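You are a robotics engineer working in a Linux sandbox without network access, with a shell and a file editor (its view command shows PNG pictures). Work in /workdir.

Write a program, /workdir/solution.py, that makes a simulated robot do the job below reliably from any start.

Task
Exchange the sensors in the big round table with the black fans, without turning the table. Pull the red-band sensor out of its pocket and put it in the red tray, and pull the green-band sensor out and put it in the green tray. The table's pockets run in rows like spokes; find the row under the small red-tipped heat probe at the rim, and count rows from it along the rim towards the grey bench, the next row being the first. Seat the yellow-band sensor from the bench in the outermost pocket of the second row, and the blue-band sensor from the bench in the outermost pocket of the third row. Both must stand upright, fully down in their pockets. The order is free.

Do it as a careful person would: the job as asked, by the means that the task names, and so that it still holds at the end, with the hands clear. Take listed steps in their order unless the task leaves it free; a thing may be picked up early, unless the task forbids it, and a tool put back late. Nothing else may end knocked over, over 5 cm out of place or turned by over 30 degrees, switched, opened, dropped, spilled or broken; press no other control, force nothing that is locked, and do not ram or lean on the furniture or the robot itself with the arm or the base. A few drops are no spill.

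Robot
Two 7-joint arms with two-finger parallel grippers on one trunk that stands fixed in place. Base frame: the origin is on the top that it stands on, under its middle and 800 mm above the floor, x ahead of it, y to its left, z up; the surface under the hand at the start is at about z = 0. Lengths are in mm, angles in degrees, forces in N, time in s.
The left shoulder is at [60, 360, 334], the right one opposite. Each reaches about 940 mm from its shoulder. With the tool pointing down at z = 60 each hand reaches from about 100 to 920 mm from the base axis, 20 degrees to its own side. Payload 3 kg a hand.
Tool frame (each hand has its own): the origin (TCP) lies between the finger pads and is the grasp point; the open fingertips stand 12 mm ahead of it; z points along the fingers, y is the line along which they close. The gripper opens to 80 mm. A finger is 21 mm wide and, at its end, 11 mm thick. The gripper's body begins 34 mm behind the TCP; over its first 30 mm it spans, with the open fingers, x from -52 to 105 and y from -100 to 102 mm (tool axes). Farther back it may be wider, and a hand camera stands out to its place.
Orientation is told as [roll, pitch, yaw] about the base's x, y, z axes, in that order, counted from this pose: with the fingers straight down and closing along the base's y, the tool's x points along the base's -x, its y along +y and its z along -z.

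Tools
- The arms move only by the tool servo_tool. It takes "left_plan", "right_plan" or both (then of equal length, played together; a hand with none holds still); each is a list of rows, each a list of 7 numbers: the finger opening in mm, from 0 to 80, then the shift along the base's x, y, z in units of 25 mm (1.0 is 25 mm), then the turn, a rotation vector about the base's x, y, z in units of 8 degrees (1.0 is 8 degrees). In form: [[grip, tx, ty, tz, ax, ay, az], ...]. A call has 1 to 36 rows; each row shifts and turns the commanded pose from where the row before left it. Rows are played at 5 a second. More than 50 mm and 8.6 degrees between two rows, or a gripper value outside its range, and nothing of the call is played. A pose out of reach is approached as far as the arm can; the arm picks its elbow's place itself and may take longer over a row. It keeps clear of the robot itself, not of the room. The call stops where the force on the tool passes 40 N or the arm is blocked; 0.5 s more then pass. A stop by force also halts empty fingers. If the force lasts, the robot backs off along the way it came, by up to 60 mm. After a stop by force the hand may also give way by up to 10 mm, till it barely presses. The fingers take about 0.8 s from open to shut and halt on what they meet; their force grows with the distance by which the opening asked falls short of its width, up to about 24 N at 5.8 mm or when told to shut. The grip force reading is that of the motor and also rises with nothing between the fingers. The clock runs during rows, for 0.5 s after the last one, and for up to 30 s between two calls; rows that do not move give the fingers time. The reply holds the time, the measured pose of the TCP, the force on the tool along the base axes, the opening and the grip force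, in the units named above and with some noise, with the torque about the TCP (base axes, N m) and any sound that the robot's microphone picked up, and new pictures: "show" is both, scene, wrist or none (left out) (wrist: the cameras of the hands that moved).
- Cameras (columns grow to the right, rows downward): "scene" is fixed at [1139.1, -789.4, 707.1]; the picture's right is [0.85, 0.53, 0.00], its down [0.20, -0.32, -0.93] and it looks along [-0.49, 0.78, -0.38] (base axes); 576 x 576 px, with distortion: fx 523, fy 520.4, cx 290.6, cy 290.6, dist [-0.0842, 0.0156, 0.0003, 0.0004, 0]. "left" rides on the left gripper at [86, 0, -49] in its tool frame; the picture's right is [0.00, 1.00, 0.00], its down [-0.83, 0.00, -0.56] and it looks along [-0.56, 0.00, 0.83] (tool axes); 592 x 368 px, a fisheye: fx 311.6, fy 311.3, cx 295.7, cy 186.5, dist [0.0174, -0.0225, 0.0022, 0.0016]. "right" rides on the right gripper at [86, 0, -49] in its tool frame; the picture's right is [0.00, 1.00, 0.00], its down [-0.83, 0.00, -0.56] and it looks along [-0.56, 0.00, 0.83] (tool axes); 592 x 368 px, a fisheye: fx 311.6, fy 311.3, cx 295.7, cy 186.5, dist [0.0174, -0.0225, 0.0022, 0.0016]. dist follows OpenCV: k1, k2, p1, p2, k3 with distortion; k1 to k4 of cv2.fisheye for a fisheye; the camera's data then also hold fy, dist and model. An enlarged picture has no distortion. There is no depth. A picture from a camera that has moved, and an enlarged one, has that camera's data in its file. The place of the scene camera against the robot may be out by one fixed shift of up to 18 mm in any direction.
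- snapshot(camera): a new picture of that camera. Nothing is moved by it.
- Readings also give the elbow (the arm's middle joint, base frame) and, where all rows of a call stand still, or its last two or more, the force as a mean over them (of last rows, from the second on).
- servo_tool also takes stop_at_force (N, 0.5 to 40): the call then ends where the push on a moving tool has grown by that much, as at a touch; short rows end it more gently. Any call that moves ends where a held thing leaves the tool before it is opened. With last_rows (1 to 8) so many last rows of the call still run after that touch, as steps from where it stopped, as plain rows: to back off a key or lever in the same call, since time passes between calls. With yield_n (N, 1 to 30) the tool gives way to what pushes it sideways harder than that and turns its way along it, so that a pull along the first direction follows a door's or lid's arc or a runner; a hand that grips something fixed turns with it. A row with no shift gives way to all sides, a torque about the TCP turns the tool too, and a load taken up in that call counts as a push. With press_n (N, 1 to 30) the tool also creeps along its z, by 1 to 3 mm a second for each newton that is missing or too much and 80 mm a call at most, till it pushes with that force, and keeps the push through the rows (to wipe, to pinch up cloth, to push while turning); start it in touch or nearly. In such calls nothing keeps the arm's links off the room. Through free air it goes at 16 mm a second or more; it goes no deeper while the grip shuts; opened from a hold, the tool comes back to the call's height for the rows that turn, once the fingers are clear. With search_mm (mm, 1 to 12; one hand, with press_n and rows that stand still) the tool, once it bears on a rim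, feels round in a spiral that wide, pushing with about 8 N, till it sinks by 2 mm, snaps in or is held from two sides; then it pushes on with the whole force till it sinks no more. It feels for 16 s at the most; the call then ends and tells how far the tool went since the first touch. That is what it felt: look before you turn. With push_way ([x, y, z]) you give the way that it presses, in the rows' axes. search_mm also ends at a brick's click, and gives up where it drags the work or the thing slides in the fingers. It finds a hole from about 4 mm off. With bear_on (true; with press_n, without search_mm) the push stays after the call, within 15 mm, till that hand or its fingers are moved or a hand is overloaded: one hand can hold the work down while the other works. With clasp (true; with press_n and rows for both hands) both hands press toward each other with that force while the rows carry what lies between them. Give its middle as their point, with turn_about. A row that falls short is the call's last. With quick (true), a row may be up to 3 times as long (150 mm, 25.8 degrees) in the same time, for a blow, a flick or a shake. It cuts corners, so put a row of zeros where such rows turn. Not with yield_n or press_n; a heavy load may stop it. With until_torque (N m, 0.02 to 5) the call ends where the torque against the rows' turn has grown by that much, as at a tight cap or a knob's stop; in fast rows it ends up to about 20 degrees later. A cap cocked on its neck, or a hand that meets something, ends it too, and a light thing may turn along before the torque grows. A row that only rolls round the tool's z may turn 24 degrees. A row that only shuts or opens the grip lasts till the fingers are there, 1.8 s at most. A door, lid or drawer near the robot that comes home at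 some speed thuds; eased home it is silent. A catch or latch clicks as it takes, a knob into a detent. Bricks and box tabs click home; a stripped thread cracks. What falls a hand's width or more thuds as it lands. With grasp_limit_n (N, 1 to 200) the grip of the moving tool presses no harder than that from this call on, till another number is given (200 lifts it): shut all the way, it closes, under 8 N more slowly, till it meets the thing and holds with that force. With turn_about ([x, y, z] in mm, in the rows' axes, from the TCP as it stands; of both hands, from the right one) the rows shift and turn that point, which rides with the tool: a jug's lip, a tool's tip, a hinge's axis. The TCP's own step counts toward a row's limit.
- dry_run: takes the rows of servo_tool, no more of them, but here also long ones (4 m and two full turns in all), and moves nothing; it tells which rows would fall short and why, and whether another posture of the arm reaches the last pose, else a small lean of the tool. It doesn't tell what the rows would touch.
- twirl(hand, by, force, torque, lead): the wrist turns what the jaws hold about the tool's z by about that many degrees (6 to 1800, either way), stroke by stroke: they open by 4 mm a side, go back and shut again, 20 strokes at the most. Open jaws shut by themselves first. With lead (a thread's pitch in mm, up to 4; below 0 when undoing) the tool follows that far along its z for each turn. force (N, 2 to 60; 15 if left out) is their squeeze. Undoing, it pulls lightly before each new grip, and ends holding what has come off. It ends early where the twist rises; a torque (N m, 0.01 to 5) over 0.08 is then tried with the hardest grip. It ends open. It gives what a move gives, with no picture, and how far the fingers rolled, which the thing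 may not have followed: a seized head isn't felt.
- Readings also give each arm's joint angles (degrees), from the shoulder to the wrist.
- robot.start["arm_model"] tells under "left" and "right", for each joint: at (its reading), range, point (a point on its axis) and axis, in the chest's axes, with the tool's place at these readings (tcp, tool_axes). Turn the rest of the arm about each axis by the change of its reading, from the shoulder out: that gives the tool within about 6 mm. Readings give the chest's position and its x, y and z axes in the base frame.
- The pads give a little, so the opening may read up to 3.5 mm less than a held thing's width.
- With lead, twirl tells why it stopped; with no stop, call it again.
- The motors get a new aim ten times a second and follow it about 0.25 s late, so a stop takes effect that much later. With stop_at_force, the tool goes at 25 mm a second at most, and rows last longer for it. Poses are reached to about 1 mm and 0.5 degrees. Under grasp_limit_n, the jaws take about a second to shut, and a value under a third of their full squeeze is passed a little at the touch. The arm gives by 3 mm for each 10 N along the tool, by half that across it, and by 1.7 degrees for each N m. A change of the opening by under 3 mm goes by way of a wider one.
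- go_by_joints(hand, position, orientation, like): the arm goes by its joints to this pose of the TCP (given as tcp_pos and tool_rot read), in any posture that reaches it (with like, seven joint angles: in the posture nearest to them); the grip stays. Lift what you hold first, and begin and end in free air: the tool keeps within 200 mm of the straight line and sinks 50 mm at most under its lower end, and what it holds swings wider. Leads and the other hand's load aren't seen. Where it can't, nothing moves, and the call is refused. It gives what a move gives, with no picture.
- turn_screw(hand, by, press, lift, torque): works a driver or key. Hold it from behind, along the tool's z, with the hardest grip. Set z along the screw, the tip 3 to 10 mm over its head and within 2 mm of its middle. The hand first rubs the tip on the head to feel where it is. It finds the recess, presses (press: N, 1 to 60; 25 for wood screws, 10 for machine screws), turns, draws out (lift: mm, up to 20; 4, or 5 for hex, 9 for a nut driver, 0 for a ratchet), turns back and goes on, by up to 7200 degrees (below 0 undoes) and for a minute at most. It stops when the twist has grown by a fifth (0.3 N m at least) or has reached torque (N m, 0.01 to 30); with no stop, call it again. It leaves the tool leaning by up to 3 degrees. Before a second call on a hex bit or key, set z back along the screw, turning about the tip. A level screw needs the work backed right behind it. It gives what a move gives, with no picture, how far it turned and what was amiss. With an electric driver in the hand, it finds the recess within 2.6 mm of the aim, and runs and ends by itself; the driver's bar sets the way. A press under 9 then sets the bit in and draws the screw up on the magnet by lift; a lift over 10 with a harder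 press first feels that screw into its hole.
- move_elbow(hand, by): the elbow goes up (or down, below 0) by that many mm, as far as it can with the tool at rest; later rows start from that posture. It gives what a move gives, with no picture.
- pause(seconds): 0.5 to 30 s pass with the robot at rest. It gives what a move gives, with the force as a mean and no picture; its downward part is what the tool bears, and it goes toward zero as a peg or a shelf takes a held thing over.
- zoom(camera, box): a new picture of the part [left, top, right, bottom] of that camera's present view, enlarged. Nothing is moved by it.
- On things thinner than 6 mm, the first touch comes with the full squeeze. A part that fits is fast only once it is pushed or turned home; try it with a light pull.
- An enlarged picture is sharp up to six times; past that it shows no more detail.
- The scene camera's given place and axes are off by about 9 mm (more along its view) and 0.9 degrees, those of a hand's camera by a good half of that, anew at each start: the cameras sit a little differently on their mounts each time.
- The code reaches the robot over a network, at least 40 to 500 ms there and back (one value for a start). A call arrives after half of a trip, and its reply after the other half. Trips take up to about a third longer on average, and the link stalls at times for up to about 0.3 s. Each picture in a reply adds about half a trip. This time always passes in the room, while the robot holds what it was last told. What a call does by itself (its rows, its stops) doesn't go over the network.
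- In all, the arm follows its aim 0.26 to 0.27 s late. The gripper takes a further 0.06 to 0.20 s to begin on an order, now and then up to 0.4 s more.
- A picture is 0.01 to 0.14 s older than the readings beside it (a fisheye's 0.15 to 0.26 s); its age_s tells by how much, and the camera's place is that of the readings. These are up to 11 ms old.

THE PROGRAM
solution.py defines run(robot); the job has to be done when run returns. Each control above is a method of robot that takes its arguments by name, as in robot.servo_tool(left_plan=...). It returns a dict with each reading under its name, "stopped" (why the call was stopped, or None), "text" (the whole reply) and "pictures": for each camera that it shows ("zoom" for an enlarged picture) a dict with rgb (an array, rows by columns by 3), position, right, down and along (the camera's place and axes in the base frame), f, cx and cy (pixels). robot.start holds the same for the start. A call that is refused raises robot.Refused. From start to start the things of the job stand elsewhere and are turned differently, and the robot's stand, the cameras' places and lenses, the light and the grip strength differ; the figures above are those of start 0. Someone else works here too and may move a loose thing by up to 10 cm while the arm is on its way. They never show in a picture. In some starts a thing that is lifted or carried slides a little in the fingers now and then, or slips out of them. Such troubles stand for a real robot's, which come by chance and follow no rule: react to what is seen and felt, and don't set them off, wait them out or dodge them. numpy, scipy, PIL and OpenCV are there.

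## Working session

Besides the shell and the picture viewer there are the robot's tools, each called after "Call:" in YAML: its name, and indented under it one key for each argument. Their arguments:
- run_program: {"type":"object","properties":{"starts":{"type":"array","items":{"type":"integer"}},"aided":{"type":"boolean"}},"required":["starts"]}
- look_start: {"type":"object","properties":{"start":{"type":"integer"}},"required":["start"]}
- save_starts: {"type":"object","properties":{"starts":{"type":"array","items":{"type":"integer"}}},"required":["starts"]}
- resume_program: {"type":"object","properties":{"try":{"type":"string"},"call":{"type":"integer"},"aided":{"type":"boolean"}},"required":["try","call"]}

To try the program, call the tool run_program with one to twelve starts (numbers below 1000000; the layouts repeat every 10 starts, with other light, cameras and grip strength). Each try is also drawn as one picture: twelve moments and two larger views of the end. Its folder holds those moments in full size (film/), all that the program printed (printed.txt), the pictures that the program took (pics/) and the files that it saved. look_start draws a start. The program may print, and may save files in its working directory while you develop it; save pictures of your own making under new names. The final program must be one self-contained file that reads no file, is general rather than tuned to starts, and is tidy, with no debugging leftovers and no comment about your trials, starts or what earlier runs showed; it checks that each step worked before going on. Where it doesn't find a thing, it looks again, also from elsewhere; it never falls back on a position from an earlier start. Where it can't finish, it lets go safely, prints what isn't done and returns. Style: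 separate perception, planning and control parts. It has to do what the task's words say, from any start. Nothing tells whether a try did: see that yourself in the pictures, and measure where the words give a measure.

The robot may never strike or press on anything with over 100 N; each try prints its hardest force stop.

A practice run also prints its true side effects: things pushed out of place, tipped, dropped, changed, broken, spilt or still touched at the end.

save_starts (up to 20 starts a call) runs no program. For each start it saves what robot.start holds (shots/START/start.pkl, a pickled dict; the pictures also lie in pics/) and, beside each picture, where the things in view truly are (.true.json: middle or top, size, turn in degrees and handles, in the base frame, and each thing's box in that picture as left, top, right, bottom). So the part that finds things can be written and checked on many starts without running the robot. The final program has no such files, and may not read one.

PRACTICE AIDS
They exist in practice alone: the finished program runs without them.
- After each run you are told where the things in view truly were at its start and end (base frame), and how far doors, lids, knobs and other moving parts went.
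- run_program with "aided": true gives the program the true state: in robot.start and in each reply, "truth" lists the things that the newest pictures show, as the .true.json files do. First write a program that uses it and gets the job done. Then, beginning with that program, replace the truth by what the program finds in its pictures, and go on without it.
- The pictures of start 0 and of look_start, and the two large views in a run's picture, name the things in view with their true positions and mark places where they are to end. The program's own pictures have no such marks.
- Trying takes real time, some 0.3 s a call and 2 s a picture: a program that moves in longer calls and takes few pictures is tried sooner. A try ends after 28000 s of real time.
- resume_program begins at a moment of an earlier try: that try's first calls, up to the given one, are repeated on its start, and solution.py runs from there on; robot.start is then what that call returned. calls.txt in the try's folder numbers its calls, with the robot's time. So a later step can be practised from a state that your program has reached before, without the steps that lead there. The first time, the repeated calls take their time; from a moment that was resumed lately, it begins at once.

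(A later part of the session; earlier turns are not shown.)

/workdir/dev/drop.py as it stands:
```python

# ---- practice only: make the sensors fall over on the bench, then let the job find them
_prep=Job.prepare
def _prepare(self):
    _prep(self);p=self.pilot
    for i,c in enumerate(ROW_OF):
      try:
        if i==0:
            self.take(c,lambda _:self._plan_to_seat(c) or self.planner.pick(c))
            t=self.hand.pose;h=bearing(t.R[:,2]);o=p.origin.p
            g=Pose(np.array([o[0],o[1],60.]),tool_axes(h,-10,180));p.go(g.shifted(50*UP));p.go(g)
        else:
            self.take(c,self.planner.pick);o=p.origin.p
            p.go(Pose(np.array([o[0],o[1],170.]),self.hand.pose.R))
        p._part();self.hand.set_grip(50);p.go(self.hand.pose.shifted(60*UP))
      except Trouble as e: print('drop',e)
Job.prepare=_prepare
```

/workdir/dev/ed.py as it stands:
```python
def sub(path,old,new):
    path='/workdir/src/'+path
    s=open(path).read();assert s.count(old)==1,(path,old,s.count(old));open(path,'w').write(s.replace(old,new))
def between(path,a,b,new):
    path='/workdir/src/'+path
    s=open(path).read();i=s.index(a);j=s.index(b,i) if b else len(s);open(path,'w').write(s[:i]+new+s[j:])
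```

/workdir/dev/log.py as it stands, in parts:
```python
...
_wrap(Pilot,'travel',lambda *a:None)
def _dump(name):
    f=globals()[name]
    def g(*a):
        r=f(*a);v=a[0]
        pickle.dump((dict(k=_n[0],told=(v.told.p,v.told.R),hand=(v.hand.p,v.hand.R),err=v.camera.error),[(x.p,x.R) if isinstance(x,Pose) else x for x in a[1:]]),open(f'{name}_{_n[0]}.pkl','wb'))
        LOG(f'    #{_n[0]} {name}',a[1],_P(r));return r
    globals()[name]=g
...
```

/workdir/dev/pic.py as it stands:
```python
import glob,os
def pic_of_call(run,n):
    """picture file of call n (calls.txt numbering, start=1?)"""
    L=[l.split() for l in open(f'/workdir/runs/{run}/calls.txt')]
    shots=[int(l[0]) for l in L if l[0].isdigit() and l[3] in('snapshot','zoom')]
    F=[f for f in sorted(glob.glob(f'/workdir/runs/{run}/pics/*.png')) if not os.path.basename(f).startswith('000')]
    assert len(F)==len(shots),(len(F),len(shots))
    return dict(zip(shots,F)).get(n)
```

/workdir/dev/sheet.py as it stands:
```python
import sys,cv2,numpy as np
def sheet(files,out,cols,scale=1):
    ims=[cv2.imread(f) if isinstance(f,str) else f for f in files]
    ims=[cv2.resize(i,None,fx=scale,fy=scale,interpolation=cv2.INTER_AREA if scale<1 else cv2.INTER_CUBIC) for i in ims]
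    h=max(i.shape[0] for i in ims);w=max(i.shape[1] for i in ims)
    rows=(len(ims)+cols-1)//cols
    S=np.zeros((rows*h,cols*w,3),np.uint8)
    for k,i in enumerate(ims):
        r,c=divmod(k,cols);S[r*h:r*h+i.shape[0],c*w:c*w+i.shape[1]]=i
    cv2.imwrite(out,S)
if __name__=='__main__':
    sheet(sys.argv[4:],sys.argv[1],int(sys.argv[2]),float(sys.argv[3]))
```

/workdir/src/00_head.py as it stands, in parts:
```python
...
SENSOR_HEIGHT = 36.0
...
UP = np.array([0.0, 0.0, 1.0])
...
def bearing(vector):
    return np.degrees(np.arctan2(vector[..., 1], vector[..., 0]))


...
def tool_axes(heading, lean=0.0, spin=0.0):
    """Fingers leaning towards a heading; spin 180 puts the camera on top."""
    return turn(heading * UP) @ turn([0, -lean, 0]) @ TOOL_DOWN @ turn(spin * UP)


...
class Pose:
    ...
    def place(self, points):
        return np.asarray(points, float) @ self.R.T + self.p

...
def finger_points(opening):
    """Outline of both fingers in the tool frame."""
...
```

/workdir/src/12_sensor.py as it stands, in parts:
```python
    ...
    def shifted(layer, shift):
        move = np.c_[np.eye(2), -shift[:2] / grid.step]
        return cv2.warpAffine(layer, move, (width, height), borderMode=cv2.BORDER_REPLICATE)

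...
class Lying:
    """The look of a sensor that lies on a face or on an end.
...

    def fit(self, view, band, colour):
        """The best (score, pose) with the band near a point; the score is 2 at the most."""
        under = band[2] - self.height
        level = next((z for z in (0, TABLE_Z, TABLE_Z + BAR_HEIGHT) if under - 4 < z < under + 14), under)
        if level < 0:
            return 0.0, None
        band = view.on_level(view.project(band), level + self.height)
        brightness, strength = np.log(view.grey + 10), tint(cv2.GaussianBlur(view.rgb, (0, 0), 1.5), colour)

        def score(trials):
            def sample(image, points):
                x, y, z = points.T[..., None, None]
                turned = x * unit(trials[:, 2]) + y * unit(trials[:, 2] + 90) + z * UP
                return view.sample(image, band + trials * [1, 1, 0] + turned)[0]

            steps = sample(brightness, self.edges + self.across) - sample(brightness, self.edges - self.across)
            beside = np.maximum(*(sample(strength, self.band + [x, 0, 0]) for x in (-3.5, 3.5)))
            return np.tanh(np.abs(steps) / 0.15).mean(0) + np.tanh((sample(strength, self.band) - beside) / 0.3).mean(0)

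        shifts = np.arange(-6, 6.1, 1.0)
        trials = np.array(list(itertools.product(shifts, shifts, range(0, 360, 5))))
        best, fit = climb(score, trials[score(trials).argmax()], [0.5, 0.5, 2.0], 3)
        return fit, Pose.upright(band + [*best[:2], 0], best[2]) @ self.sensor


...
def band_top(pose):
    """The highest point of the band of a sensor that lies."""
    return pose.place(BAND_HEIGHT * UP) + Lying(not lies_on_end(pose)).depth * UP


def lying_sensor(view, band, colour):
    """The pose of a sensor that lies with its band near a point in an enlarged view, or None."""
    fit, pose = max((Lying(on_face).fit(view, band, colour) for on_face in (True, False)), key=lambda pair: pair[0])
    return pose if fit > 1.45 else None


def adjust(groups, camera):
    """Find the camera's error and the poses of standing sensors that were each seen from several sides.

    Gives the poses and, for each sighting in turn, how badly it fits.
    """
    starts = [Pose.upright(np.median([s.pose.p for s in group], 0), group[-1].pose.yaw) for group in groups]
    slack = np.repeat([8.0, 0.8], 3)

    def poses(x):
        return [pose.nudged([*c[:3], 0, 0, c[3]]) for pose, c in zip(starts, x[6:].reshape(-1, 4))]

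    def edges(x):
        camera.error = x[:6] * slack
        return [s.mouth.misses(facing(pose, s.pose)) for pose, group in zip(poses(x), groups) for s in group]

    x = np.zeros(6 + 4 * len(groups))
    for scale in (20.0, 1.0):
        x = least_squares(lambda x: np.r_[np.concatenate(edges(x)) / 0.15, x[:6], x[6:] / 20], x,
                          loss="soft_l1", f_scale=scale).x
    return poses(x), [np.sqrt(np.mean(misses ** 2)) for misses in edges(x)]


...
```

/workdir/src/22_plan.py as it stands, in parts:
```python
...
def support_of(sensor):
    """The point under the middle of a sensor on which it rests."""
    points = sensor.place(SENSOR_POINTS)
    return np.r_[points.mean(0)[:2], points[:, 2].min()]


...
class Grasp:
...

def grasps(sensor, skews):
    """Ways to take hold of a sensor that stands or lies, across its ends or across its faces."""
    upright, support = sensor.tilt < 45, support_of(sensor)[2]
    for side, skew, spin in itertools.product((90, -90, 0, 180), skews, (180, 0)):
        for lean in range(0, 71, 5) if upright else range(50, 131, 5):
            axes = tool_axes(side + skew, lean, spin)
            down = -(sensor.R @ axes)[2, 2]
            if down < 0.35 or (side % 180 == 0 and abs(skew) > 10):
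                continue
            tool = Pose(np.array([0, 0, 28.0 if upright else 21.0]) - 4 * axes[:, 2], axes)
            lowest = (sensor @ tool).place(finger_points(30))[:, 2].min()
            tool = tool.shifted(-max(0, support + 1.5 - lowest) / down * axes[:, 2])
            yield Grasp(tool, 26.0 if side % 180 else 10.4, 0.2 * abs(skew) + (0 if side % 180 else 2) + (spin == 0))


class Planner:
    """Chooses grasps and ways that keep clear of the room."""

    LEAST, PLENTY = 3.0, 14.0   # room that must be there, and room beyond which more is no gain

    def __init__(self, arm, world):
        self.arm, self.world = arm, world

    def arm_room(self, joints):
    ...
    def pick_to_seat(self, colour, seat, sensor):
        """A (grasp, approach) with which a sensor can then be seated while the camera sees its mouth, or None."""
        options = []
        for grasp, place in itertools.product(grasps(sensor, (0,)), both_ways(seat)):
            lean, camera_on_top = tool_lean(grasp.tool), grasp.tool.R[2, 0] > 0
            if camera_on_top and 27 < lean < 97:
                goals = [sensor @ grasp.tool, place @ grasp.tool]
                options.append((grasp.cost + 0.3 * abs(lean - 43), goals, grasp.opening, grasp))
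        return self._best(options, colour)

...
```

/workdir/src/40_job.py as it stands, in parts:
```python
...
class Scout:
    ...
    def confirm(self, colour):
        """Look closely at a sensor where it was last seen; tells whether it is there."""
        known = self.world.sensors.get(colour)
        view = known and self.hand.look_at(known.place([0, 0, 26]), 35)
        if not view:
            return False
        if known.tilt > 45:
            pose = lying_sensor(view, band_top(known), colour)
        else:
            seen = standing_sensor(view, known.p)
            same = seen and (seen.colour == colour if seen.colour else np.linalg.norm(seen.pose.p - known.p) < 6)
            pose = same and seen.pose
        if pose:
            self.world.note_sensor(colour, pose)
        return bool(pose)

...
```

View /workdir/dev/a.png

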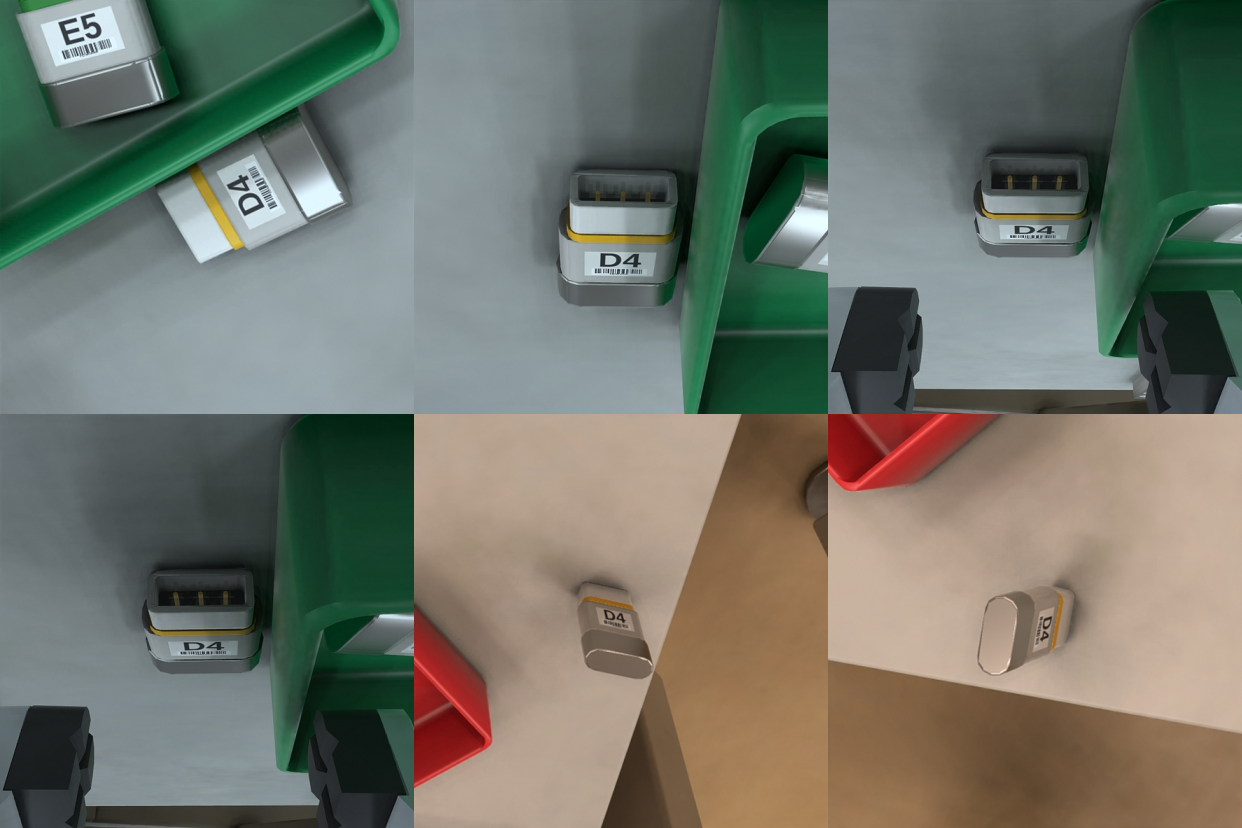

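```bash
cd /workdir && python - <<'EOF'
import sys;sys.path.insert(0,'dev')
from ed import *
between('22_plan.py','def grasps(sensor, skews):','class Planner:','''def grasps(sensor, skews):
    """Ways to take hold of a sensor across its ends or its faces and, if it lies, also from head to foot."""
    upright, support = sensor.tilt < 45, support_of(sensor)[2]
    ways = []       # the tool's axes, the height on the sensor, the width and the cost
    for side, skew, spin in itertools.product((90, -90, 0, 180), skews, (180, 0)):
        if side % 180 or abs(skew) <= 10:
            width, cost = (26.0, 0.0) if side % 180 else (10.4, 2.0)
            ways += [(tool_axes(side + skew, lean, spin), 28.0 if upright else 21.0, width,
                      cost + 0.2 * abs(skew) + (spin == 0))
                     for lean in (range(0, 71, 5) if upright else range(50, 131, 5))]
    if not upright:
        ways += [(tool_axes(side, 90, spin), SENSOR_HEIGHT / 2, SENSOR_HEIGHT, 8.0)
                 for side, spin in itertools.product(range(0, 360, 15), (90, -90))]
    for axes, height, width, cost in ways:
        down = -(sensor.R @ axes)[2, 2]
        if down > 0.35:
            tool = Pose(height * UP - 4 * axes[:, 2], axes)
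            lowest = (sensor @ tool).place(finger_points(30))[:, 2].min()
            yield Grasp(tool.shifted(-max(0, support + 1.5 - lowest) / down * axes[:, 2]), width, cost)


''')
sub('22_plan.py','grasp.tool.R[2, 0] > 0\n','grasp.tool.R[2, 0] > 0.1\n')
sub('12_sensor.py','''    def fit(self, view, band, colour):
        """The best (score, pose) with the band near a point; the score is 2 at the most."""''','''    def fit(self, view, band, colour, headings):
        """The best (score, pose) with the band near a point and one of some headings; the score is 2 at the most."""''')
sub('12_sensor.py','itertools.product(shifts, shifts, range(0, 360, 5))','itertools.product(shifts, shifts, headings)')
between('12_sensor.py','def lying_sensor(','def adjust(','''def lying_sensor(view, band, colour, headings=range(0, 360, 5)):
    """The pose of a sensor that lies with its band near a point in an enlarged view, or None."""
    fits = [Lying(on_face).fit(view, band, colour, headings) for on_face in (True, False)]
    fit, pose = max(fits, key=lambda pair: pair[0])
    return pose if fit > 1.45 else None


''')
sub('40_job.py','pose = lying_sensor(view, band_top(known), colour)','pose = lying_sensor(view, band_top(known), colour, bearing(known.R[:, 2]) + np.arange(-30, 31, 5))')
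EOF
sed -i 's/^def _dump(name):/def _dump(name):/' dev/log.py; sh dev/mk.sh dev/drop.py
```

```text
1839 solution.py
```

Call:
run_program:
  starts: [52,53,58]

```text
start 52: the program ran to its end; ended at 1030 s after 526 calls; force stops 0; side effects: none; picture: runs/013_start52/film.png
truly, at the start (base frame, mm): red-band sensor middle [961.0, 254.0, 142.0], turned -41.0 degrees; red sorting tray middle [567.0, 112.0, 15.0], turned 132.0 degrees; green-band sensor middle [819.0, 471.0, 142.0], turned -70.0 degrees; green sorting tray middle [345.0, 35.0, 15.0], turned -90.0 degrees; yellow-band sensor middle [412.0, 76.0, 18.0], turned 150.0 degrees; fifth outer pocket top [901.0, 317.0, 124.0], turned -142.0 degrees; blue-band sensor middle [398.0, 170.0, 18.0], turned -105.0 degrees; fourth outer pocket top [853.0, 390.0, 124.0], turned -152.0 degrees; main switch middle [518.0, -80.0, 65.0], turned to 90.0 degrees (shut 0.0, open 90.0); fan switch middle [518.0, -145.0, 65.0], turned to 0.0 degrees (shut 0.0, open 120.0); belt switch middle [518.0, -213.0, 65.0], turned to 0.0 degrees (shut -50.0, open 50.0); reset button middle [579.0, -285.0, 57.0], slid to -0.0 (shut 0.0, open 4.0); table direction switch middle [518.0, -280.0, 65.0], turned to 0.0 degrees (shut 0.0, open 90.0); emergency stop button middle [600.0, -360.0, 80.0], slid to 0.0 (shut 0.0, open 8.0); index button middle [518.0, -337.0, 57.0], slid to -0.0 (shut 0.0, open 4.0); pocket bar middle [315.0, 320.0, 6.0], turned -90.0 degrees
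truly, at the end (base frame, mm): red-band sensor middle [575.0, 112.0, 10.0], turned 109.0 degrees; red sorting tray middle [567.0, 112.0, 15.0], turned 133.0 degrees; green-band sensor middle [335.0, 37.0, 10.0], turned -105.0 degrees; green sorting tray middle [345.0, 35.0, 15.0], turned -90.0 degrees; yellow-band sensor middle [425.0, 31.0, 18.0], turned -76.0 degrees; fifth outer pocket top [901.0, 317.0, 124.0], turned -142.0 degrees; blue-band sensor middle [852.0, 391.0, 142.0], turned 118.0 degrees; fourth outer pocket top [853.0, 390.0, 124.0], turned -152.0 degrees; tester contact arm middle [442.0, -442.0, 99.0], turned to 150.0 degrees (shut 0.0, open 150.0); home button middle [518.0, -383.0, 57.0], slid to -0.0 (shut 0.0, open 4.0); index button middle [518.0, -337.0, 57.0], slid to -0.0 (shut 0.0, open 4.0); work carrier middle [279.0, -370.0, 37.0], turned -90.0 degrees; table direction switch middle [518.0, -280.0, 65.0], turned to 0.0 degrees (shut 0.0, open 90.0); emergency stop button middle [600.0, -360.0, 80.0], slid to 0.0 (shut 0.0, open 8.0); test button middle [442.0, -578.0, 42.0], slid to -0.0 (shut 0.0, open 4.0); dusting brush middle [410.0, -342.0, 8.0], turned -90.0 degrees
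truly, parts that move: main switch turns from 0 (shut) to 90 (open) degrees: 90 at the start, 90 to 90 on the way, 90 at the end; fan switch turns from 0 (shut) to 120 (open) degrees: 0 at the start, 0 to 0 on the way, 0 at the end; belt switch turns from -50 (shut) to 50 (open) degrees: 0 at the start, 0 to 0 on the way, 0 at the end; reset button slides from 0 (shut) to 4 (open) mm: -0 at the start, -0 to -0 on the way, -0 at the end; table direction switch turns from 0 (shut) to 90 (open) degrees: 0 at the start, 0 to 0 on the way, 0 at the end; emergency stop button slides from 0 (shut) to 8 (open) mm: 0 at the start, 0 to 0 on the way, 0 at the end; index button slides from 0 (shut) to 4 (open) mm: -0 at the start, -0 to -0 on the way, -0 at the end; tester contact arm turns from 0 (shut) to 150 (open) degrees: 150 at the start, 150 to 150 on the way, 150 at the end
yellow-band sensor: there is no room to take hold of it
yellow-band sensor: there is no room to take hold of it
yellow-band sensor: the sensor was not found
Done: red-band sensor in its tray.
Done: green-band sensor in its tray.
NOT DONE: yellow-band sensor seated in row 2.
Done: blue-band sensor seated in row 3.

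start 53: the program ran to its end; ended at 1479 s after 825 calls; force stops 0; side effects: blue sensor on the floor; yellow sensor on the floor; blue sensor was dropped, not set down; picture: runs/013_start53/film.png
truly, at the start (base frame, mm): red-band sensor middle [961.0, 354.0, 142.0], turned -41.0 degrees; red sorting tray middle [443.0, 214.0, 15.0], turned -166.0 degrees; green-band sensor middle [820.0, 571.0, 142.0], turned -70.0 degrees; green sorting tray middle [120.0, 127.0, 15.0], turned -159.0 degrees; yellow-band sensor middle [367.0, 550.0, 18.0], turned 54.0 degrees; fifth outer pocket top [901.0, 417.0, 124.0], turned -142.0 degrees; blue-band sensor middle [536.0, 491.0, 18.0], turned 95.0 degrees; fourth outer pocket top [853.0, 490.0, 124.0], turned -152.0 degrees; main switch middle [518.0, 20.0, 65.0], turned to 90.0 degrees (shut 0.0, open 90.0); fan switch middle [518.0, -45.0, 65.0], turned to 0.0 degrees (shut 0.0, open 120.0); belt switch middle [518.0, -113.0, 65.0], turned to 0.0 degrees (shut -50.0, open 50.0); table direction switch middle [518.0, -180.0, 65.0], turned to 0.0 degrees (shut 0.0, open 90.0); reset button middle [579.0, -185.0, 57.0], slid to -0.0 (shut 0.0, open 4.0); index button middle [518.0, -237.0, 57.0], slid to -0.0 (shut 0.0, open 4.0); emergency stop button middle [600.0, -260.0, 80.0], slid to 0.0 (shut 0.0, open 8.0); bench scale middle [335.0, -35.0, 9.0], turned -90.0 degrees
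truly, at the end (base frame, mm): red-band sensor middle [471.0, 125.0, 14.0], turned -178.0 degrees; red sorting tray middle [443.0, 214.0, 15.0], turned -166.0 degrees; green-band sensor middle [124.0, 122.0, 22.0], turned 36.0 degrees; green sorting tray middle [120.0, 127.0, 15.0], turned -159.0 degrees; fifth outer pocket top [901.0, 417.0, 124.0], turned -142.0 degrees; fourth outer pocket top [853.0, 490.0, 124.0], turned -152.0 degrees; tester contact arm middle [442.0, -342.0, 99.0], turned to 150.0 degrees (shut 0.0, open 150.0); test button middle [442.0, -478.0, 42.0], slid to -0.0 (shut 0.0, open 4.0); sensor tester middle [460.0, -435.0, 46.0], turned -90.0 degrees; home button middle [518.0, -283.0, 57.0], slid to -0.0 (shut 0.0, open 4.0); work carrier middle [279.0, -270.0, 37.0], turned -90.0 degrees; index button middle [518.0, -237.0, 57.0], slid to -0.0 (shut 0.0, open 4.0); emergency stop button middle [600.0, -260.0, 80.0], slid to 0.0 (shut 0.0, open 8.0); folded cleaning cloth middle [290.0, -500.0, 8.0], turned -90.0 degrees; degreaser spray bottle trigger middle [499.0, -765.0, 180.0], turned to -0.0 degrees (shut 0.0, open 20.0); dusting brush middle [410.0, -242.0, 8.0], turned -90.0 degrees
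truly, parts that move: main switch turns from 0 (shut) to 90 (open) degrees: 90 at the start, 90 to 90 on the way, 90 at the end; fan switch turns from 0 (shut) to 120 (open) degrees: 0 at the start, 0 to 0 on the way, 0 at the end; belt switch turns from -50 (shut) to 50 (open) degrees: 0 at the start, 0 to 0 on the way, 0 at the end; table direction switch turns from 0 (shut) to 90 (open) degrees: 0 at the start, 0 to 0 on the way, 0 at the end; reset button slides from 0 (shut) to 4 (open) mm: -0 at the start, -0 to -0 on the way, -0 at the end; index button slides from 0 (shut) to 4 (open) mm: -0 at the start, -0 to -0 on the way, -0 at the end; emergency stop button slides from 0 (shut) to 8 (open) mm: 0 at the start, 0 to 0 on the way, 0 at the end; tester contact arm turns from 0 (shut) to 150 (open) degrees: 150 at the start, 150 to 150 on the way, 150 at the end
red-band sensor: the sensor slipped out of the fingers
red-band sensor: it could not be picked up
red-band sensor: it could not be picked up
red-band sensor: it could not be picked up
yellow-band sensor: there is no room to take hold of it
blue-band sensor: the arm was stopped: stopped in row 3 (left hand): the force on the tool changed by as much as was asked; the commanded pose now lies on the row's line, as far along as the tool got
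blue-band sensor: the arm was stopped: stopped in row 3 (left hand): the force on the tool changed by as much as was asked; the commanded pose now lies on the row's line, as far along as the tool got
blue-band sensor: the arm was stopped: stopped in row 3 (left hand): the force on the tool changed by as much as was asked; the commanded pose now lies on the row's line, as far along as the tool got
blue-band sensor: the arm was stopped: stopped in row 3 (left hand): the force on the tool changed by as much as was asked; the commanded pose now lies on the row's line, as far along as the tool got
letting go: the sensor slipped out of the fingers
red-band sensor: it could not be picked up
red-band sensor: it could not be picked up
red-band sensor: it could not be picked up
red-band sensor: it could not be picked up
yellow-band sensor: the sensor was not found
blue-band sensor: the sensor was not found
red-band sensor: it could not be picked up
red-band sensor: it could not be picked up
red-band sensor: it could not be picked up
red-band sensor: it could not be picked up
yellow-band sensor: the sensor was not found
blue-band sensor: the sensor was not found
NOT DONE: red-band sensor in its tray.
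Done: green-band sensor in its tray.
NOT DONE: yellow-band sensor seated in row 2.
NOT DONE: blue-band sensor seated in row 3.

start 58: the program ran to its end; ended at 582 s after 261 calls; force stops 0; side effects: none; picture: runs/013_start58/film.png
truly, at the start (base frame, mm): red-band sensor middle [911.0, 304.0, 142.0], turned -41.0 degrees; red sorting tray middle [489.0, 159.0, 15.0], turned 135.0 degrees; green-band sensor middle [770.0, 521.0, 142.0], turned -70.0 degrees; green sorting tray middle [289.0, 191.0, 15.0], turned 93.0 degrees; yellow-band sensor middle [535.0, 408.0, 18.0], turned -83.0 degrees; fifth outer pocket top [851.0, 367.0, 124.0], turned -142.0 degrees; blue-band sensor middle [565.0, 333.0, 18.0], turned 143.0 degrees; fourth outer pocket top [803.0, 440.0, 124.0], turned -152.0 degrees; main switch middle [468.0, -30.0, 65.0], turned to 90.0 degrees (shut 0.0, open 90.0); fan switch middle [468.0, -95.0, 65.0], turned to 0.0 degrees (shut 0.0, open 120.0); belt switch middle [468.0, -163.0, 65.0], turned to 0.0 degrees (shut -50.0, open 50.0); pocket bar middle [265.0, 370.0, 6.0], turned -90.0 degrees; table direction switch middle [468.0, -230.0, 65.0], turned to 0.0 degrees (shut 0.0, open 90.0); reset button middle [529.0, -235.0, 57.0], slid to -0.0 (shut 0.0, open 4.0); pocket bar middle [195.0, 370.0, 6.0], turned -90.0 degrees; bench scale middle [285.0, -85.0, 9.0], turned -90.0 degrees
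truly, at the end (base frame, mm): red-band sensor middle [498.0, 166.0, 10.0], turned 159.0 degrees; red sorting tray middle [489.0, 159.0, 15.0], turned 135.0 degrees; green-band sensor middle [294.0, 192.0, 22.0], turned 65.0 degrees; green sorting tray middle [289.0, 191.0, 15.0], turned 93.0 degrees; yellow-band sensor middle [851.0, 367.0, 142.0], turned -51.0 degrees; fifth outer pocket top [851.0, 367.0, 124.0], turned -142.0 degrees; blue-band sensor middle [805.0, 440.0, 142.0], turned -62.0 degrees; fourth outer pocket top [803.0, 440.0, 124.0], turned -152.0 degrees; tester contact arm middle [392.0, -392.0, 99.0], turned to 150.0 degrees (shut 0.0, open 150.0); home button middle [468.0, -333.0, 57.0], slid to -0.0 (shut 0.0, open 4.0); emergency stop button middle [550.0, -310.0, 80.0], slid to 0.0 (shut 0.0, open 8.0); index button middle [468.0, -287.0, 57.0], slid to -0.0 (shut 0.0, open 4.0); test button middle [392.0, -528.0, 42.0], slid to -0.0 (shut 0.0, open 4.0); sensor tester middle [410.0, -485.0, 46.0], turned -90.0 degrees; table direction switch middle [468.0, -230.0, 65.0], turned to 0.0 degrees (shut 0.0, open 90.0); work carrier middle [229.0, -320.0, 37.0], turned -90.0 degrees
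truly, parts that move: main switch turns from 0 (shut) to 90 (open) degrees: 90 at the start, 90 to 90 on the way, 90 at the end; fan switch turns from 0 (shut) to 120 (open) degrees: 0 at the start, 0 to 0 on the way, 0 at the end; belt switch turns from -50 (shut) to 50 (open) degrees: 0 at the start, 0 to 0 on the way, 0 at the end; table direction switch turns from 0 (shut) to 90 (open) degrees: 0 at the start, 0 to 0 on the way, 0 at the end; reset button slides from 0 (shut) to 4 (open) mm: -0 at the start, -0 to -0 on the way, -0 at the end; tester contact arm turns from 0 (shut) to 150 (open) degrees: 150 at the start, 150 to 150 on the way, 150 at the end; home button slides from 0 (shut) to 4 (open) mm: -0 at the start, -0 to -0 on the way, -0 at the end; emergency stop button slides from 0 (shut) to 8 (open) mm: 0 at the start, 0 to 0 on the way, 0 at the end
drop it could not be picked up
Done: red-band sensor in its tray.
Done: green-band sensor in its tray.
Done: yellow-band sensor seated in row 2.
Done: blue-band sensor seated in row 3.
```

```bash
cd /workdir && cut -c1-200 runs/013_start53/log.txt | grep -v "None$" | head -150
```

```text
#55 survey cam [ 1.  -0.8  8.4 -0.1 -0.1  0.5] table [1296.1  725.8  120. ] -121.9 blue:[536.9 490.2  -0.2] y95.1 t0.0 green:[820.1 570.5 124.3] y109.9 t0.0 red:[961.7 353.2 124.7] y138.8 t0.0 yellow:
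  #60 confirm yellow True [367.6 549.1  -0.1] y53.4 t0.0
  #63 confirm yellow True [367.5 549.    0.3] y53.6 t0.0
#65 t141 close yellow True w26.7 h144 l40 load [-18.   -0.   25.4] q[-19.  22.  -1. 143. -44.  49. -16.]
#69 t149 release [384.9 535.8  38.4] y53.4 t49.8
  #76 confirm blue True [536.8 490.    0. ] y95.1 t0.0
  #79 confirm blue True [537.  490.   -0.1] y95.0 t0.0
#81 t167 close blue True w26.4 h-85 l0 load [ 0.  0. 32.] q[-15.  26.  -0. 136.   1.  17. -11.]
#84 t172 release [537.6 489.7 137.3] y94.7 t0.2
  #92 confirm red True [961.8 353.  123.9] y138.9 t0.0
  #95 confirm red True [961.7 353.  124.2] y138.9 t0.0
#97 t194 close red True w25.7 h34 l55 load [-22.9  -0.   20.1] q[  3.  71.  -1.  45. -65.  32. -96.]
  #100 t204 STOP stopped (left hand): the held thing left the tool; the commanded pose is no at [485.  203.2 111.8] short [-42.    5.7  -5.4] F [-0.5  0.2  0.6] w0.0
#101 t206 release [496.8 221.3  90.5] y-22.2 t51.3
 ! 101 _check the sensor slipped out of the fingers
 ! 101 travel the sensor slipped out of the fingers
  #102 back_off to [486.5 204.8 172.6]
  #103 tray red [443.7 212.7   0. ] y14.3 t0.0
#112 in place red False
    #120 lying_sensor [480.9 124.8  18.4] [453.9 122.5  14. ] y2.5 t90.0
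  #120 found red [453.9 122.5  14. ] y2.5 t90.0
    #124 lying_sensor [480.3 123.7  26. ] [453.7 119.8  14. ] y7.5 t90.0
  #124 confirm red True [453.7 119.8  14. ] y7.5 t90.0
    #127 lying_sensor [479.9 123.3  26. ] [452.8 129.8  14. ] y2.5 t90.0
  #127 confirm red True [452.8 129.8  14. ] y2.5 t90.0
    #133 lying_sensor [479.2 130.9  26. ] [453.5 126.1  20.8] y98.5 t90.0
  #133 confirm red True [453.5 126.1  20.8] y98.5 t90.0
    #137 lying_sensor [479.7 130.   26. ] [453.4 123.1  14. ] y5.0 t90.0
  #137 confirm red True [453.4 123.1  14. ] y5.0 t90.0
    #141 lying_sensor [479.7 125.4  26. ] [453.6 120.2  14. ] y7.5 t90.0
  #141 confirm red True [453.6 120.2  14. ] y7.5 t90.0
    #144 lying_sensor [479.8 123.7  26. ] [453.2 123.6  14. ] y15.5 t90.0
  #144 confirm red True [453.2 123.6  14. ] y15.5 t90.0
    #152 lying_sensor [478.7 130.7  26. ] [452.2 126.   20.8] y98.5 t90.0
  #152 confirm red True [452.2 126.   20.8] y98.5 t90.0
 ! 152 take it could not be picked up
  #153 back_off to [470.7 128.5 153.6]
    #157 lying_sensor [478.3 129.9  26. ] [453.5 123.   14. ] y5.0 t90.0
  #157 confirm red True [453.5 123.   14. ] y5.0 t90.0
    #161 lying_sensor [479.8 125.3  26. ] [453.9 120.   14. ] y7.5 t90.0
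  #161 confirm red True [453.9 120.   14. ] y7.5 t90.0
    #164 lying_sensor [480.  123.4  26. ] [453.  129.9  14. ] y2.5 t90.0
  #164 confirm red True [453.  129.9  14. ] y2.5 t90.0
    #170 lying_sensor [479.4 131.   26. ] [453.2 126.3  20.8] y98.5 t90.0
  #170 confirm red True [453.2 126.3  20.8] y98.5 t90.0
    #175 lying_sensor [479.3 130.2  26. ] [453.5 123.1  14. ] y5.0 t90.0
  #175 confirm red True [453.5 123.1  14. ] y5.0 t90.0
    #179 lying_sensor [479.8 125.4  26. ] [453.1 127.1  20.8] y95.0 t90.0
  #179 confirm red True [453.1 127.1  20.8] y95.0 t90.0
 ! 179 take it could not be picked up
  #180 back_off to [471.6 124.6 153.1]
    #186 lying_sensor [479.4 129.4  26. ] [453.6 123.   14. ] y5.0 t90.0
  #186 confirm red True [453.6 123.   14. ] y5.0 t90.0
    #190 lying_sensor [479.9 125.3  26. ] [453.9 119.7  14. ] y7.5 t90.0
  #190 confirm red True [453.9 119.7  14. ] y7.5 t90.0
    #193 lying_sensor [480.  123.2  26. ] [452.8 129.6  14. ] y2.5 t90.0
  #193 confirm red True [452.8 129.6  14. ] y2.5 t90.0
    #199 lying_sensor [479.2 130.8  26. ] [453.2 126.4  20.8] y98.5 t90.0
  #199 confirm red True [453.2 126.4  20.8] y98.5 t90.0
    #203 lying_sensor [479.3 130.3  26. ] [453.5 123.1  14. ] y5.0 t90.0
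  #203 confirm red True [453.5 123.1  14. ] y5.0 t90.0
    #207 lying_sensor [479.8 125.4  26. ] [453.7 120.   14. ] y7.5 t90.0
  #207 confirm red True [453.7 120.   14. ] y7.5 t90.0
    #210 lying_sensor [479.9 123.4  26. ] [452.8 130.   14. ] y2.5 t90.0
  #210 confirm red True [452.8 130.   14. ] y2.5 t90.0
 ! 212 take it could not be picked up
  #213 back_off to [472.2 122.4 154.7]
  #218 confirm green True [819.9 570.5 124.1] y109.7 t0.0
  #221 confirm green True [819.9 570.7 124.1] y109.9 t0.0
#223 t387 close green True w26.6 h20 l45 load [-19.8  -0.   23.8] q[ -22.   46.   -0.   89.  -68.   -2. -113.]
  #228 tray green [120.1 126.7   0. ] y21.4 t0.0
  #230 t410 STOP stopped in row 15 (left hand): the force on the tool changed by as much as  at [123.6 123.   38.9] short [-2.4  3.2 -3.5] F [0.  0.  1.3] w26.6
#231 t411 release [123.5 123.1   7.9] y-143.6 t4.9
  #235 tray green [120.4 126.3   0. ] y21.3 t0.0
#236 in place green True
    #258 lying_sensor [529.4 499.  160.8] [556.7 513.3 146. ] y-134.0 t90.0
  #258 found yellow [556.7 513.3 146. ] y-134.0 t90.0
  #263 confirm yellow False [556.7 513.3 146. ] y-134.0 t90.0
    #308 lying_sensor [600.3 -66.7  55.4] [582.2 -94.3  43.4] y50.0 t90.0
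  #308 found yellow [582.2 -94.3  43.4] y50.0 t90.0
 ! 308 take there is no room to take hold of it
 ! 308 seat there is no room to take hold of it
  #309 back_off to [449.3 122.2 389.3]
  #315 confirm blue True [537.3 488.5  -0.1] y94.6 t0.0
  #318 confirm blue True [537.  488.7   0.3] y94.8 t0.0
#320 t608 close blue True w26.5 h-175 l40 load [-18.   -0.   25.4] q[-13.  42.   0. 103.  -6.  75.  -4.]
  #324 load True [-20.8  -1.2  28.4] [ 0.2  2.4 -0.3] w26.5 at [568.7 492.4  60.7] y95.4 t2.3
  #329 pocket [853.8 489.6 125. ] y-62.1 t0.0
  #330 load False [-20.8  -1.2  28.4] [ 0.2  2.4 -0.3] w20.2 at [827.1 476.7 188.6] y-62.1 t0.3
  #333 load False [-20.8  -1.2  28.4] [ 0.2  2.4 -0.3] w20.2 at [853.1 490.4 145. ] y-62.1 t0.3
  #334 t632 STOP stopped in row 3 (left hand): the force on the tool changed by as much as w at [852.5 488.2 172.2] short [ 1.1  0.  -1. ] F [ 0.1  0.7 -0.8] w20.2
 ! 335 _check the arm was stopped: stopped in row 3 (left hand): the force on the tool changed by as much as was asked; the commanded pose now lies on the row's line, as far along as the tool got
 ! 335 seat the arm was stopped: stopped in row 3 (left hand): the force on the tool changed by as much as was asked; the commanded pose now lies on the row's line, as far along as the tool got
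  #336 back_off to [837.  479.1 229.4]
  #338 load False [-20.8  -1.2  28.4] [ 0.2  2.4 -0.3] w20.2 at [837.2 480.7 194.2] y-62.1 t0.3
  #342 pocket [853.6 489.7 125.2] y-62.1 t0.0
  #343 load False [-20.8  -1.2  28.4] [ 0.2  2.4 -0.3] w20.2 at [827.7 477.3 188.7] y-62.1 t0.3
  #346 load False [-20.8  -1.2  28.4] [ 0.2  2.4 -0.3] w20.2 at [853.7 490.5 146.2] y-62.1 t0.3
  #347 t650 STOP stopped in row 3 (left hand): the force on the tool changed by as much as w at [852.6 488.9 174.8] short [ 0.8 -0.7 -3.4] F [0.9 0.2 0.3] w20.2
 ! 348 _check the arm was stopped: stopped in row 3 (left hand): the force on the tool changed by as much as was asked; the commanded pose now lies on the row's line, as far along as the tool got
 ! 348 seat the arm was stopped: stopped in row 3 (left hand): the force on the tool changed by as much as was asked; the commanded pose now lies on the row's line, as far along as the tool got
  #349 back_off to [819.4 472.9 221. ]
  #351 load False [-20.8  -1.2  28.4] [ 0.2  2.4 -0.3] w20.2 at [819.6 474.5 185.8] y-62.1 t0.3
  #355 pocket [853.7 489.7 125. ] y-62.1 t0.0
  #356 load False [-20.8  -1.2  28.4] [ 0.2  2.4 -0.3] w20.2 at [827.3 476.8 188.4] y-62.1 t0.3
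  #359 load False [-20.8  -1.2  28.4] [ 0.2  2.4 -0.3] w20.2 at [854.  489.9 145.6] y-62.1 t0.3
  #360 t667 STOP stopped in row 3 (left hand): the force on the tool changed by as much as w at [853.1 488.4 175.4] short [ 0.4 -0.1 -4.2] F [ 0.   0.  -0.3] w20.2
 ! 361 _check the arm was stopped: stopped in row 3 (left hand): the force on the tool changed by as much as was asked; the commanded pose now lies on the row's line, as far along as the tool got
 ! 361 seat the arm was stopped: stopped in row 3 (left hand): the force on the tool changed by as much as was asked; the commanded pose now lies on the row's line, as far along as the tool got
  #362 back_off to [820.1 471.7 223.7]
  #364 load False [-20.8  -1.2  28.4] [ 0.2  2.4 -0.3] w20.2 at [820.3 473.3 188.5] y-62.1 t0.3
  #368 pocket [853.7 489.9 125. ] y-62.1 t0.0
  #369 load False [-20.8  -1.2  28.4] [ 0.2  2.4 -0.3] w20.2 at [827.3 476.6 188.7] y-62.1 t0.3
  #372 load False [-20.8  -1.2  28.4] [ 0.2  2.4 -0.3] w20.2 at [854.2 489.9 145.7] y-62.1 t0.3
  #373 t684 STOP stopped in row 3 (left hand): the force on the tool changed by as much as w at [854.  488.2 177.1] short [-0.5  0.2 -5.9] F [-0.8  0.1 -0.1] w20.2
 ! 374 _check the arm was stopped: stopped in row 3 (left hand): the force on the tool changed by as much as was asked; the commanded pose now lies on the row's line, as far along as the tool got
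 ! 374 seat the arm was stopped: stopped in row 3 (left hand): the force on the tool changed by as much as was asked; the commanded pose now lies on the row's line, as far along as the tool got
  #375 back_off to [821.4 471.8 225.2]
  #377 t698 STOP stopped (left hand): the held thing left the tool; the commanded pose is no at [677.6 527.7 150.5] short [-109.6  -33.9  -50.6] F [-0.4  2.7 -1.6] w0.0
#378 t700 release [677.6 526.5 115.3] y27.3 t0.6
 ! 378 _check the sensor slipped out of the fingers
 ! 378 travel the sensor slipped out of the fingers
 ! 378 let_go the sensor slipped out of the fingers
  #379 back_off to [687.4 508.2 207.9]
#379 let go
  #383 tray green [120.  126.3   0. ] y21.5 t0.0
#384 in place green True
    #388 lying_sensor [479.2 131.2  26. ] [453.3 126.4  20.8] y98.5 t90.0
  #388 confirm red True [453.3 126.4  20.8] y98.5 t90.0
    #393 lying_sensor [479.4 130.3  26. ] [453.5 123.1  14. ] y4.5 t90.0
  #393 confirm red True [453.5 123.1  14. ] y4.5 t90.0
    #397 lying_sensor [479.8 125.2  26. ] [453.  126.9  20.8] y95.5 t90.0
  #397 confirm red True [453.  126.9  20.8] y95.5 t90.0
    #402 lying_sensor [479.3 129.4  26. ] [453.5 123.2  14. ] y5.0 t90.0
  #402 confirm red True [453.5 123.2  14. ] y5.0 t90.0
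    #407 lying_sensor [479.8 125.5  26. ] [453.2 127.1  20.8] y95.0 t90.0
  #407 confirm red True [453.2 127.1  20.8] y95.0 t90.0
 ! 407 take it could not be picked up
  #408 back_off to [471.1 125.9 152.7]
    #412 lying_sensor [479.5 129.4  26. ] [453.6 123.2  14. ] y5.0 t90.0
  #412 confirm red True [453.6 123.2  14. ] y5.0 t90.0
    #416 lying_sensor [479.9 125.5  26. ] [453.2 127.1  20.8] y95.0 t90.0
  #416 confirm red True [453.2 127.1  20.8] y95.0 t90.0
    #422 lying_sensor [479.5 129.4  26. ] [453.2 123.1  14. ] y5.0 t90.0
  #422 confirm red True [453.2 123.1  14. ] y5.0 t90.0
    #426 lying_sensor [479.5 125.4  26. ] [453.1 126.9  20.8] y95.5 t90.0
  #426 confirm red True [453.1 126.9  20.8] y95.5 t90.0
    #431 lying_sensor [479.4 129.4  26. ] [453.6 123.1  14. ] y5.0 t90.0
  #431 confirm red True [453.6 123.1  14. ] y5.0 t90.0
 ! 431 take it could not be picked up
```

View /workdir/runs/013_start53/film.png

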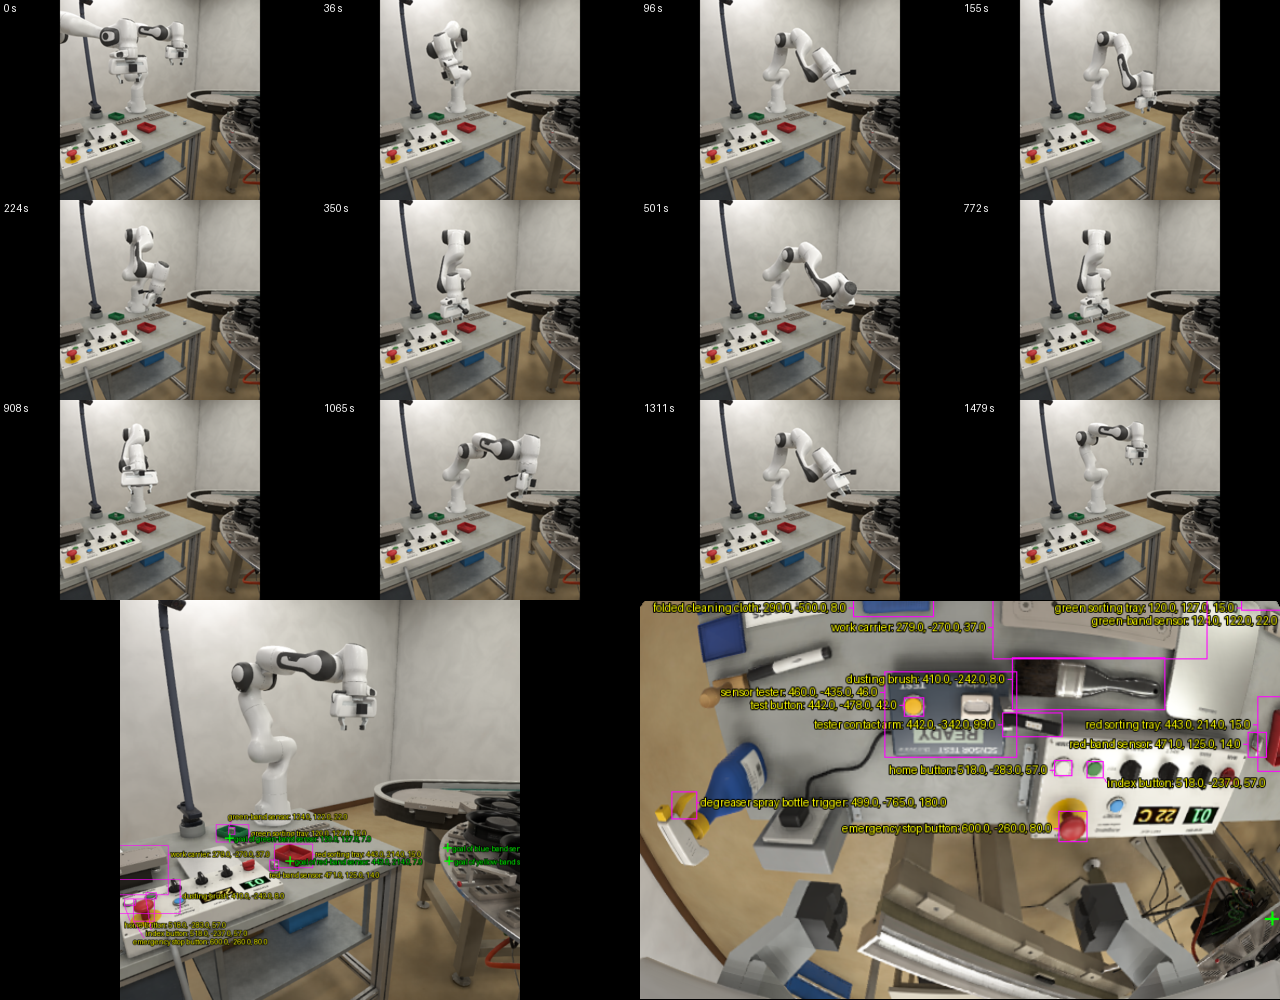

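```bash
cd /workdir && python - <<'EOF'
import sys;sys.path.insert(0,'dev')
from pic import pic_of_call
from sheet import sheet
sheet([pic_of_call('013_start53',n) for n in (120,124,127,133,137,141,324,330,333)],'dev/a.png',3,0.7)
EOF
sed -n 320,332p runs/013_start53/calls.txt
```

```text
320 608.1 s servo_tool
321 609.5 s servo_tool
322 611.7 s servo_tool
323 611.8 s snapshot
324 611.9 s zoom
325 618.5 s go_by_joints
326 620.4 s go_by_joints
327 621.8 s servo_tool
328 621.8 s snapshot
329 622.0 s zoom
330 624.2 s zoom
331 628.8 s servo_tool
332 628.9 s snapshot
```

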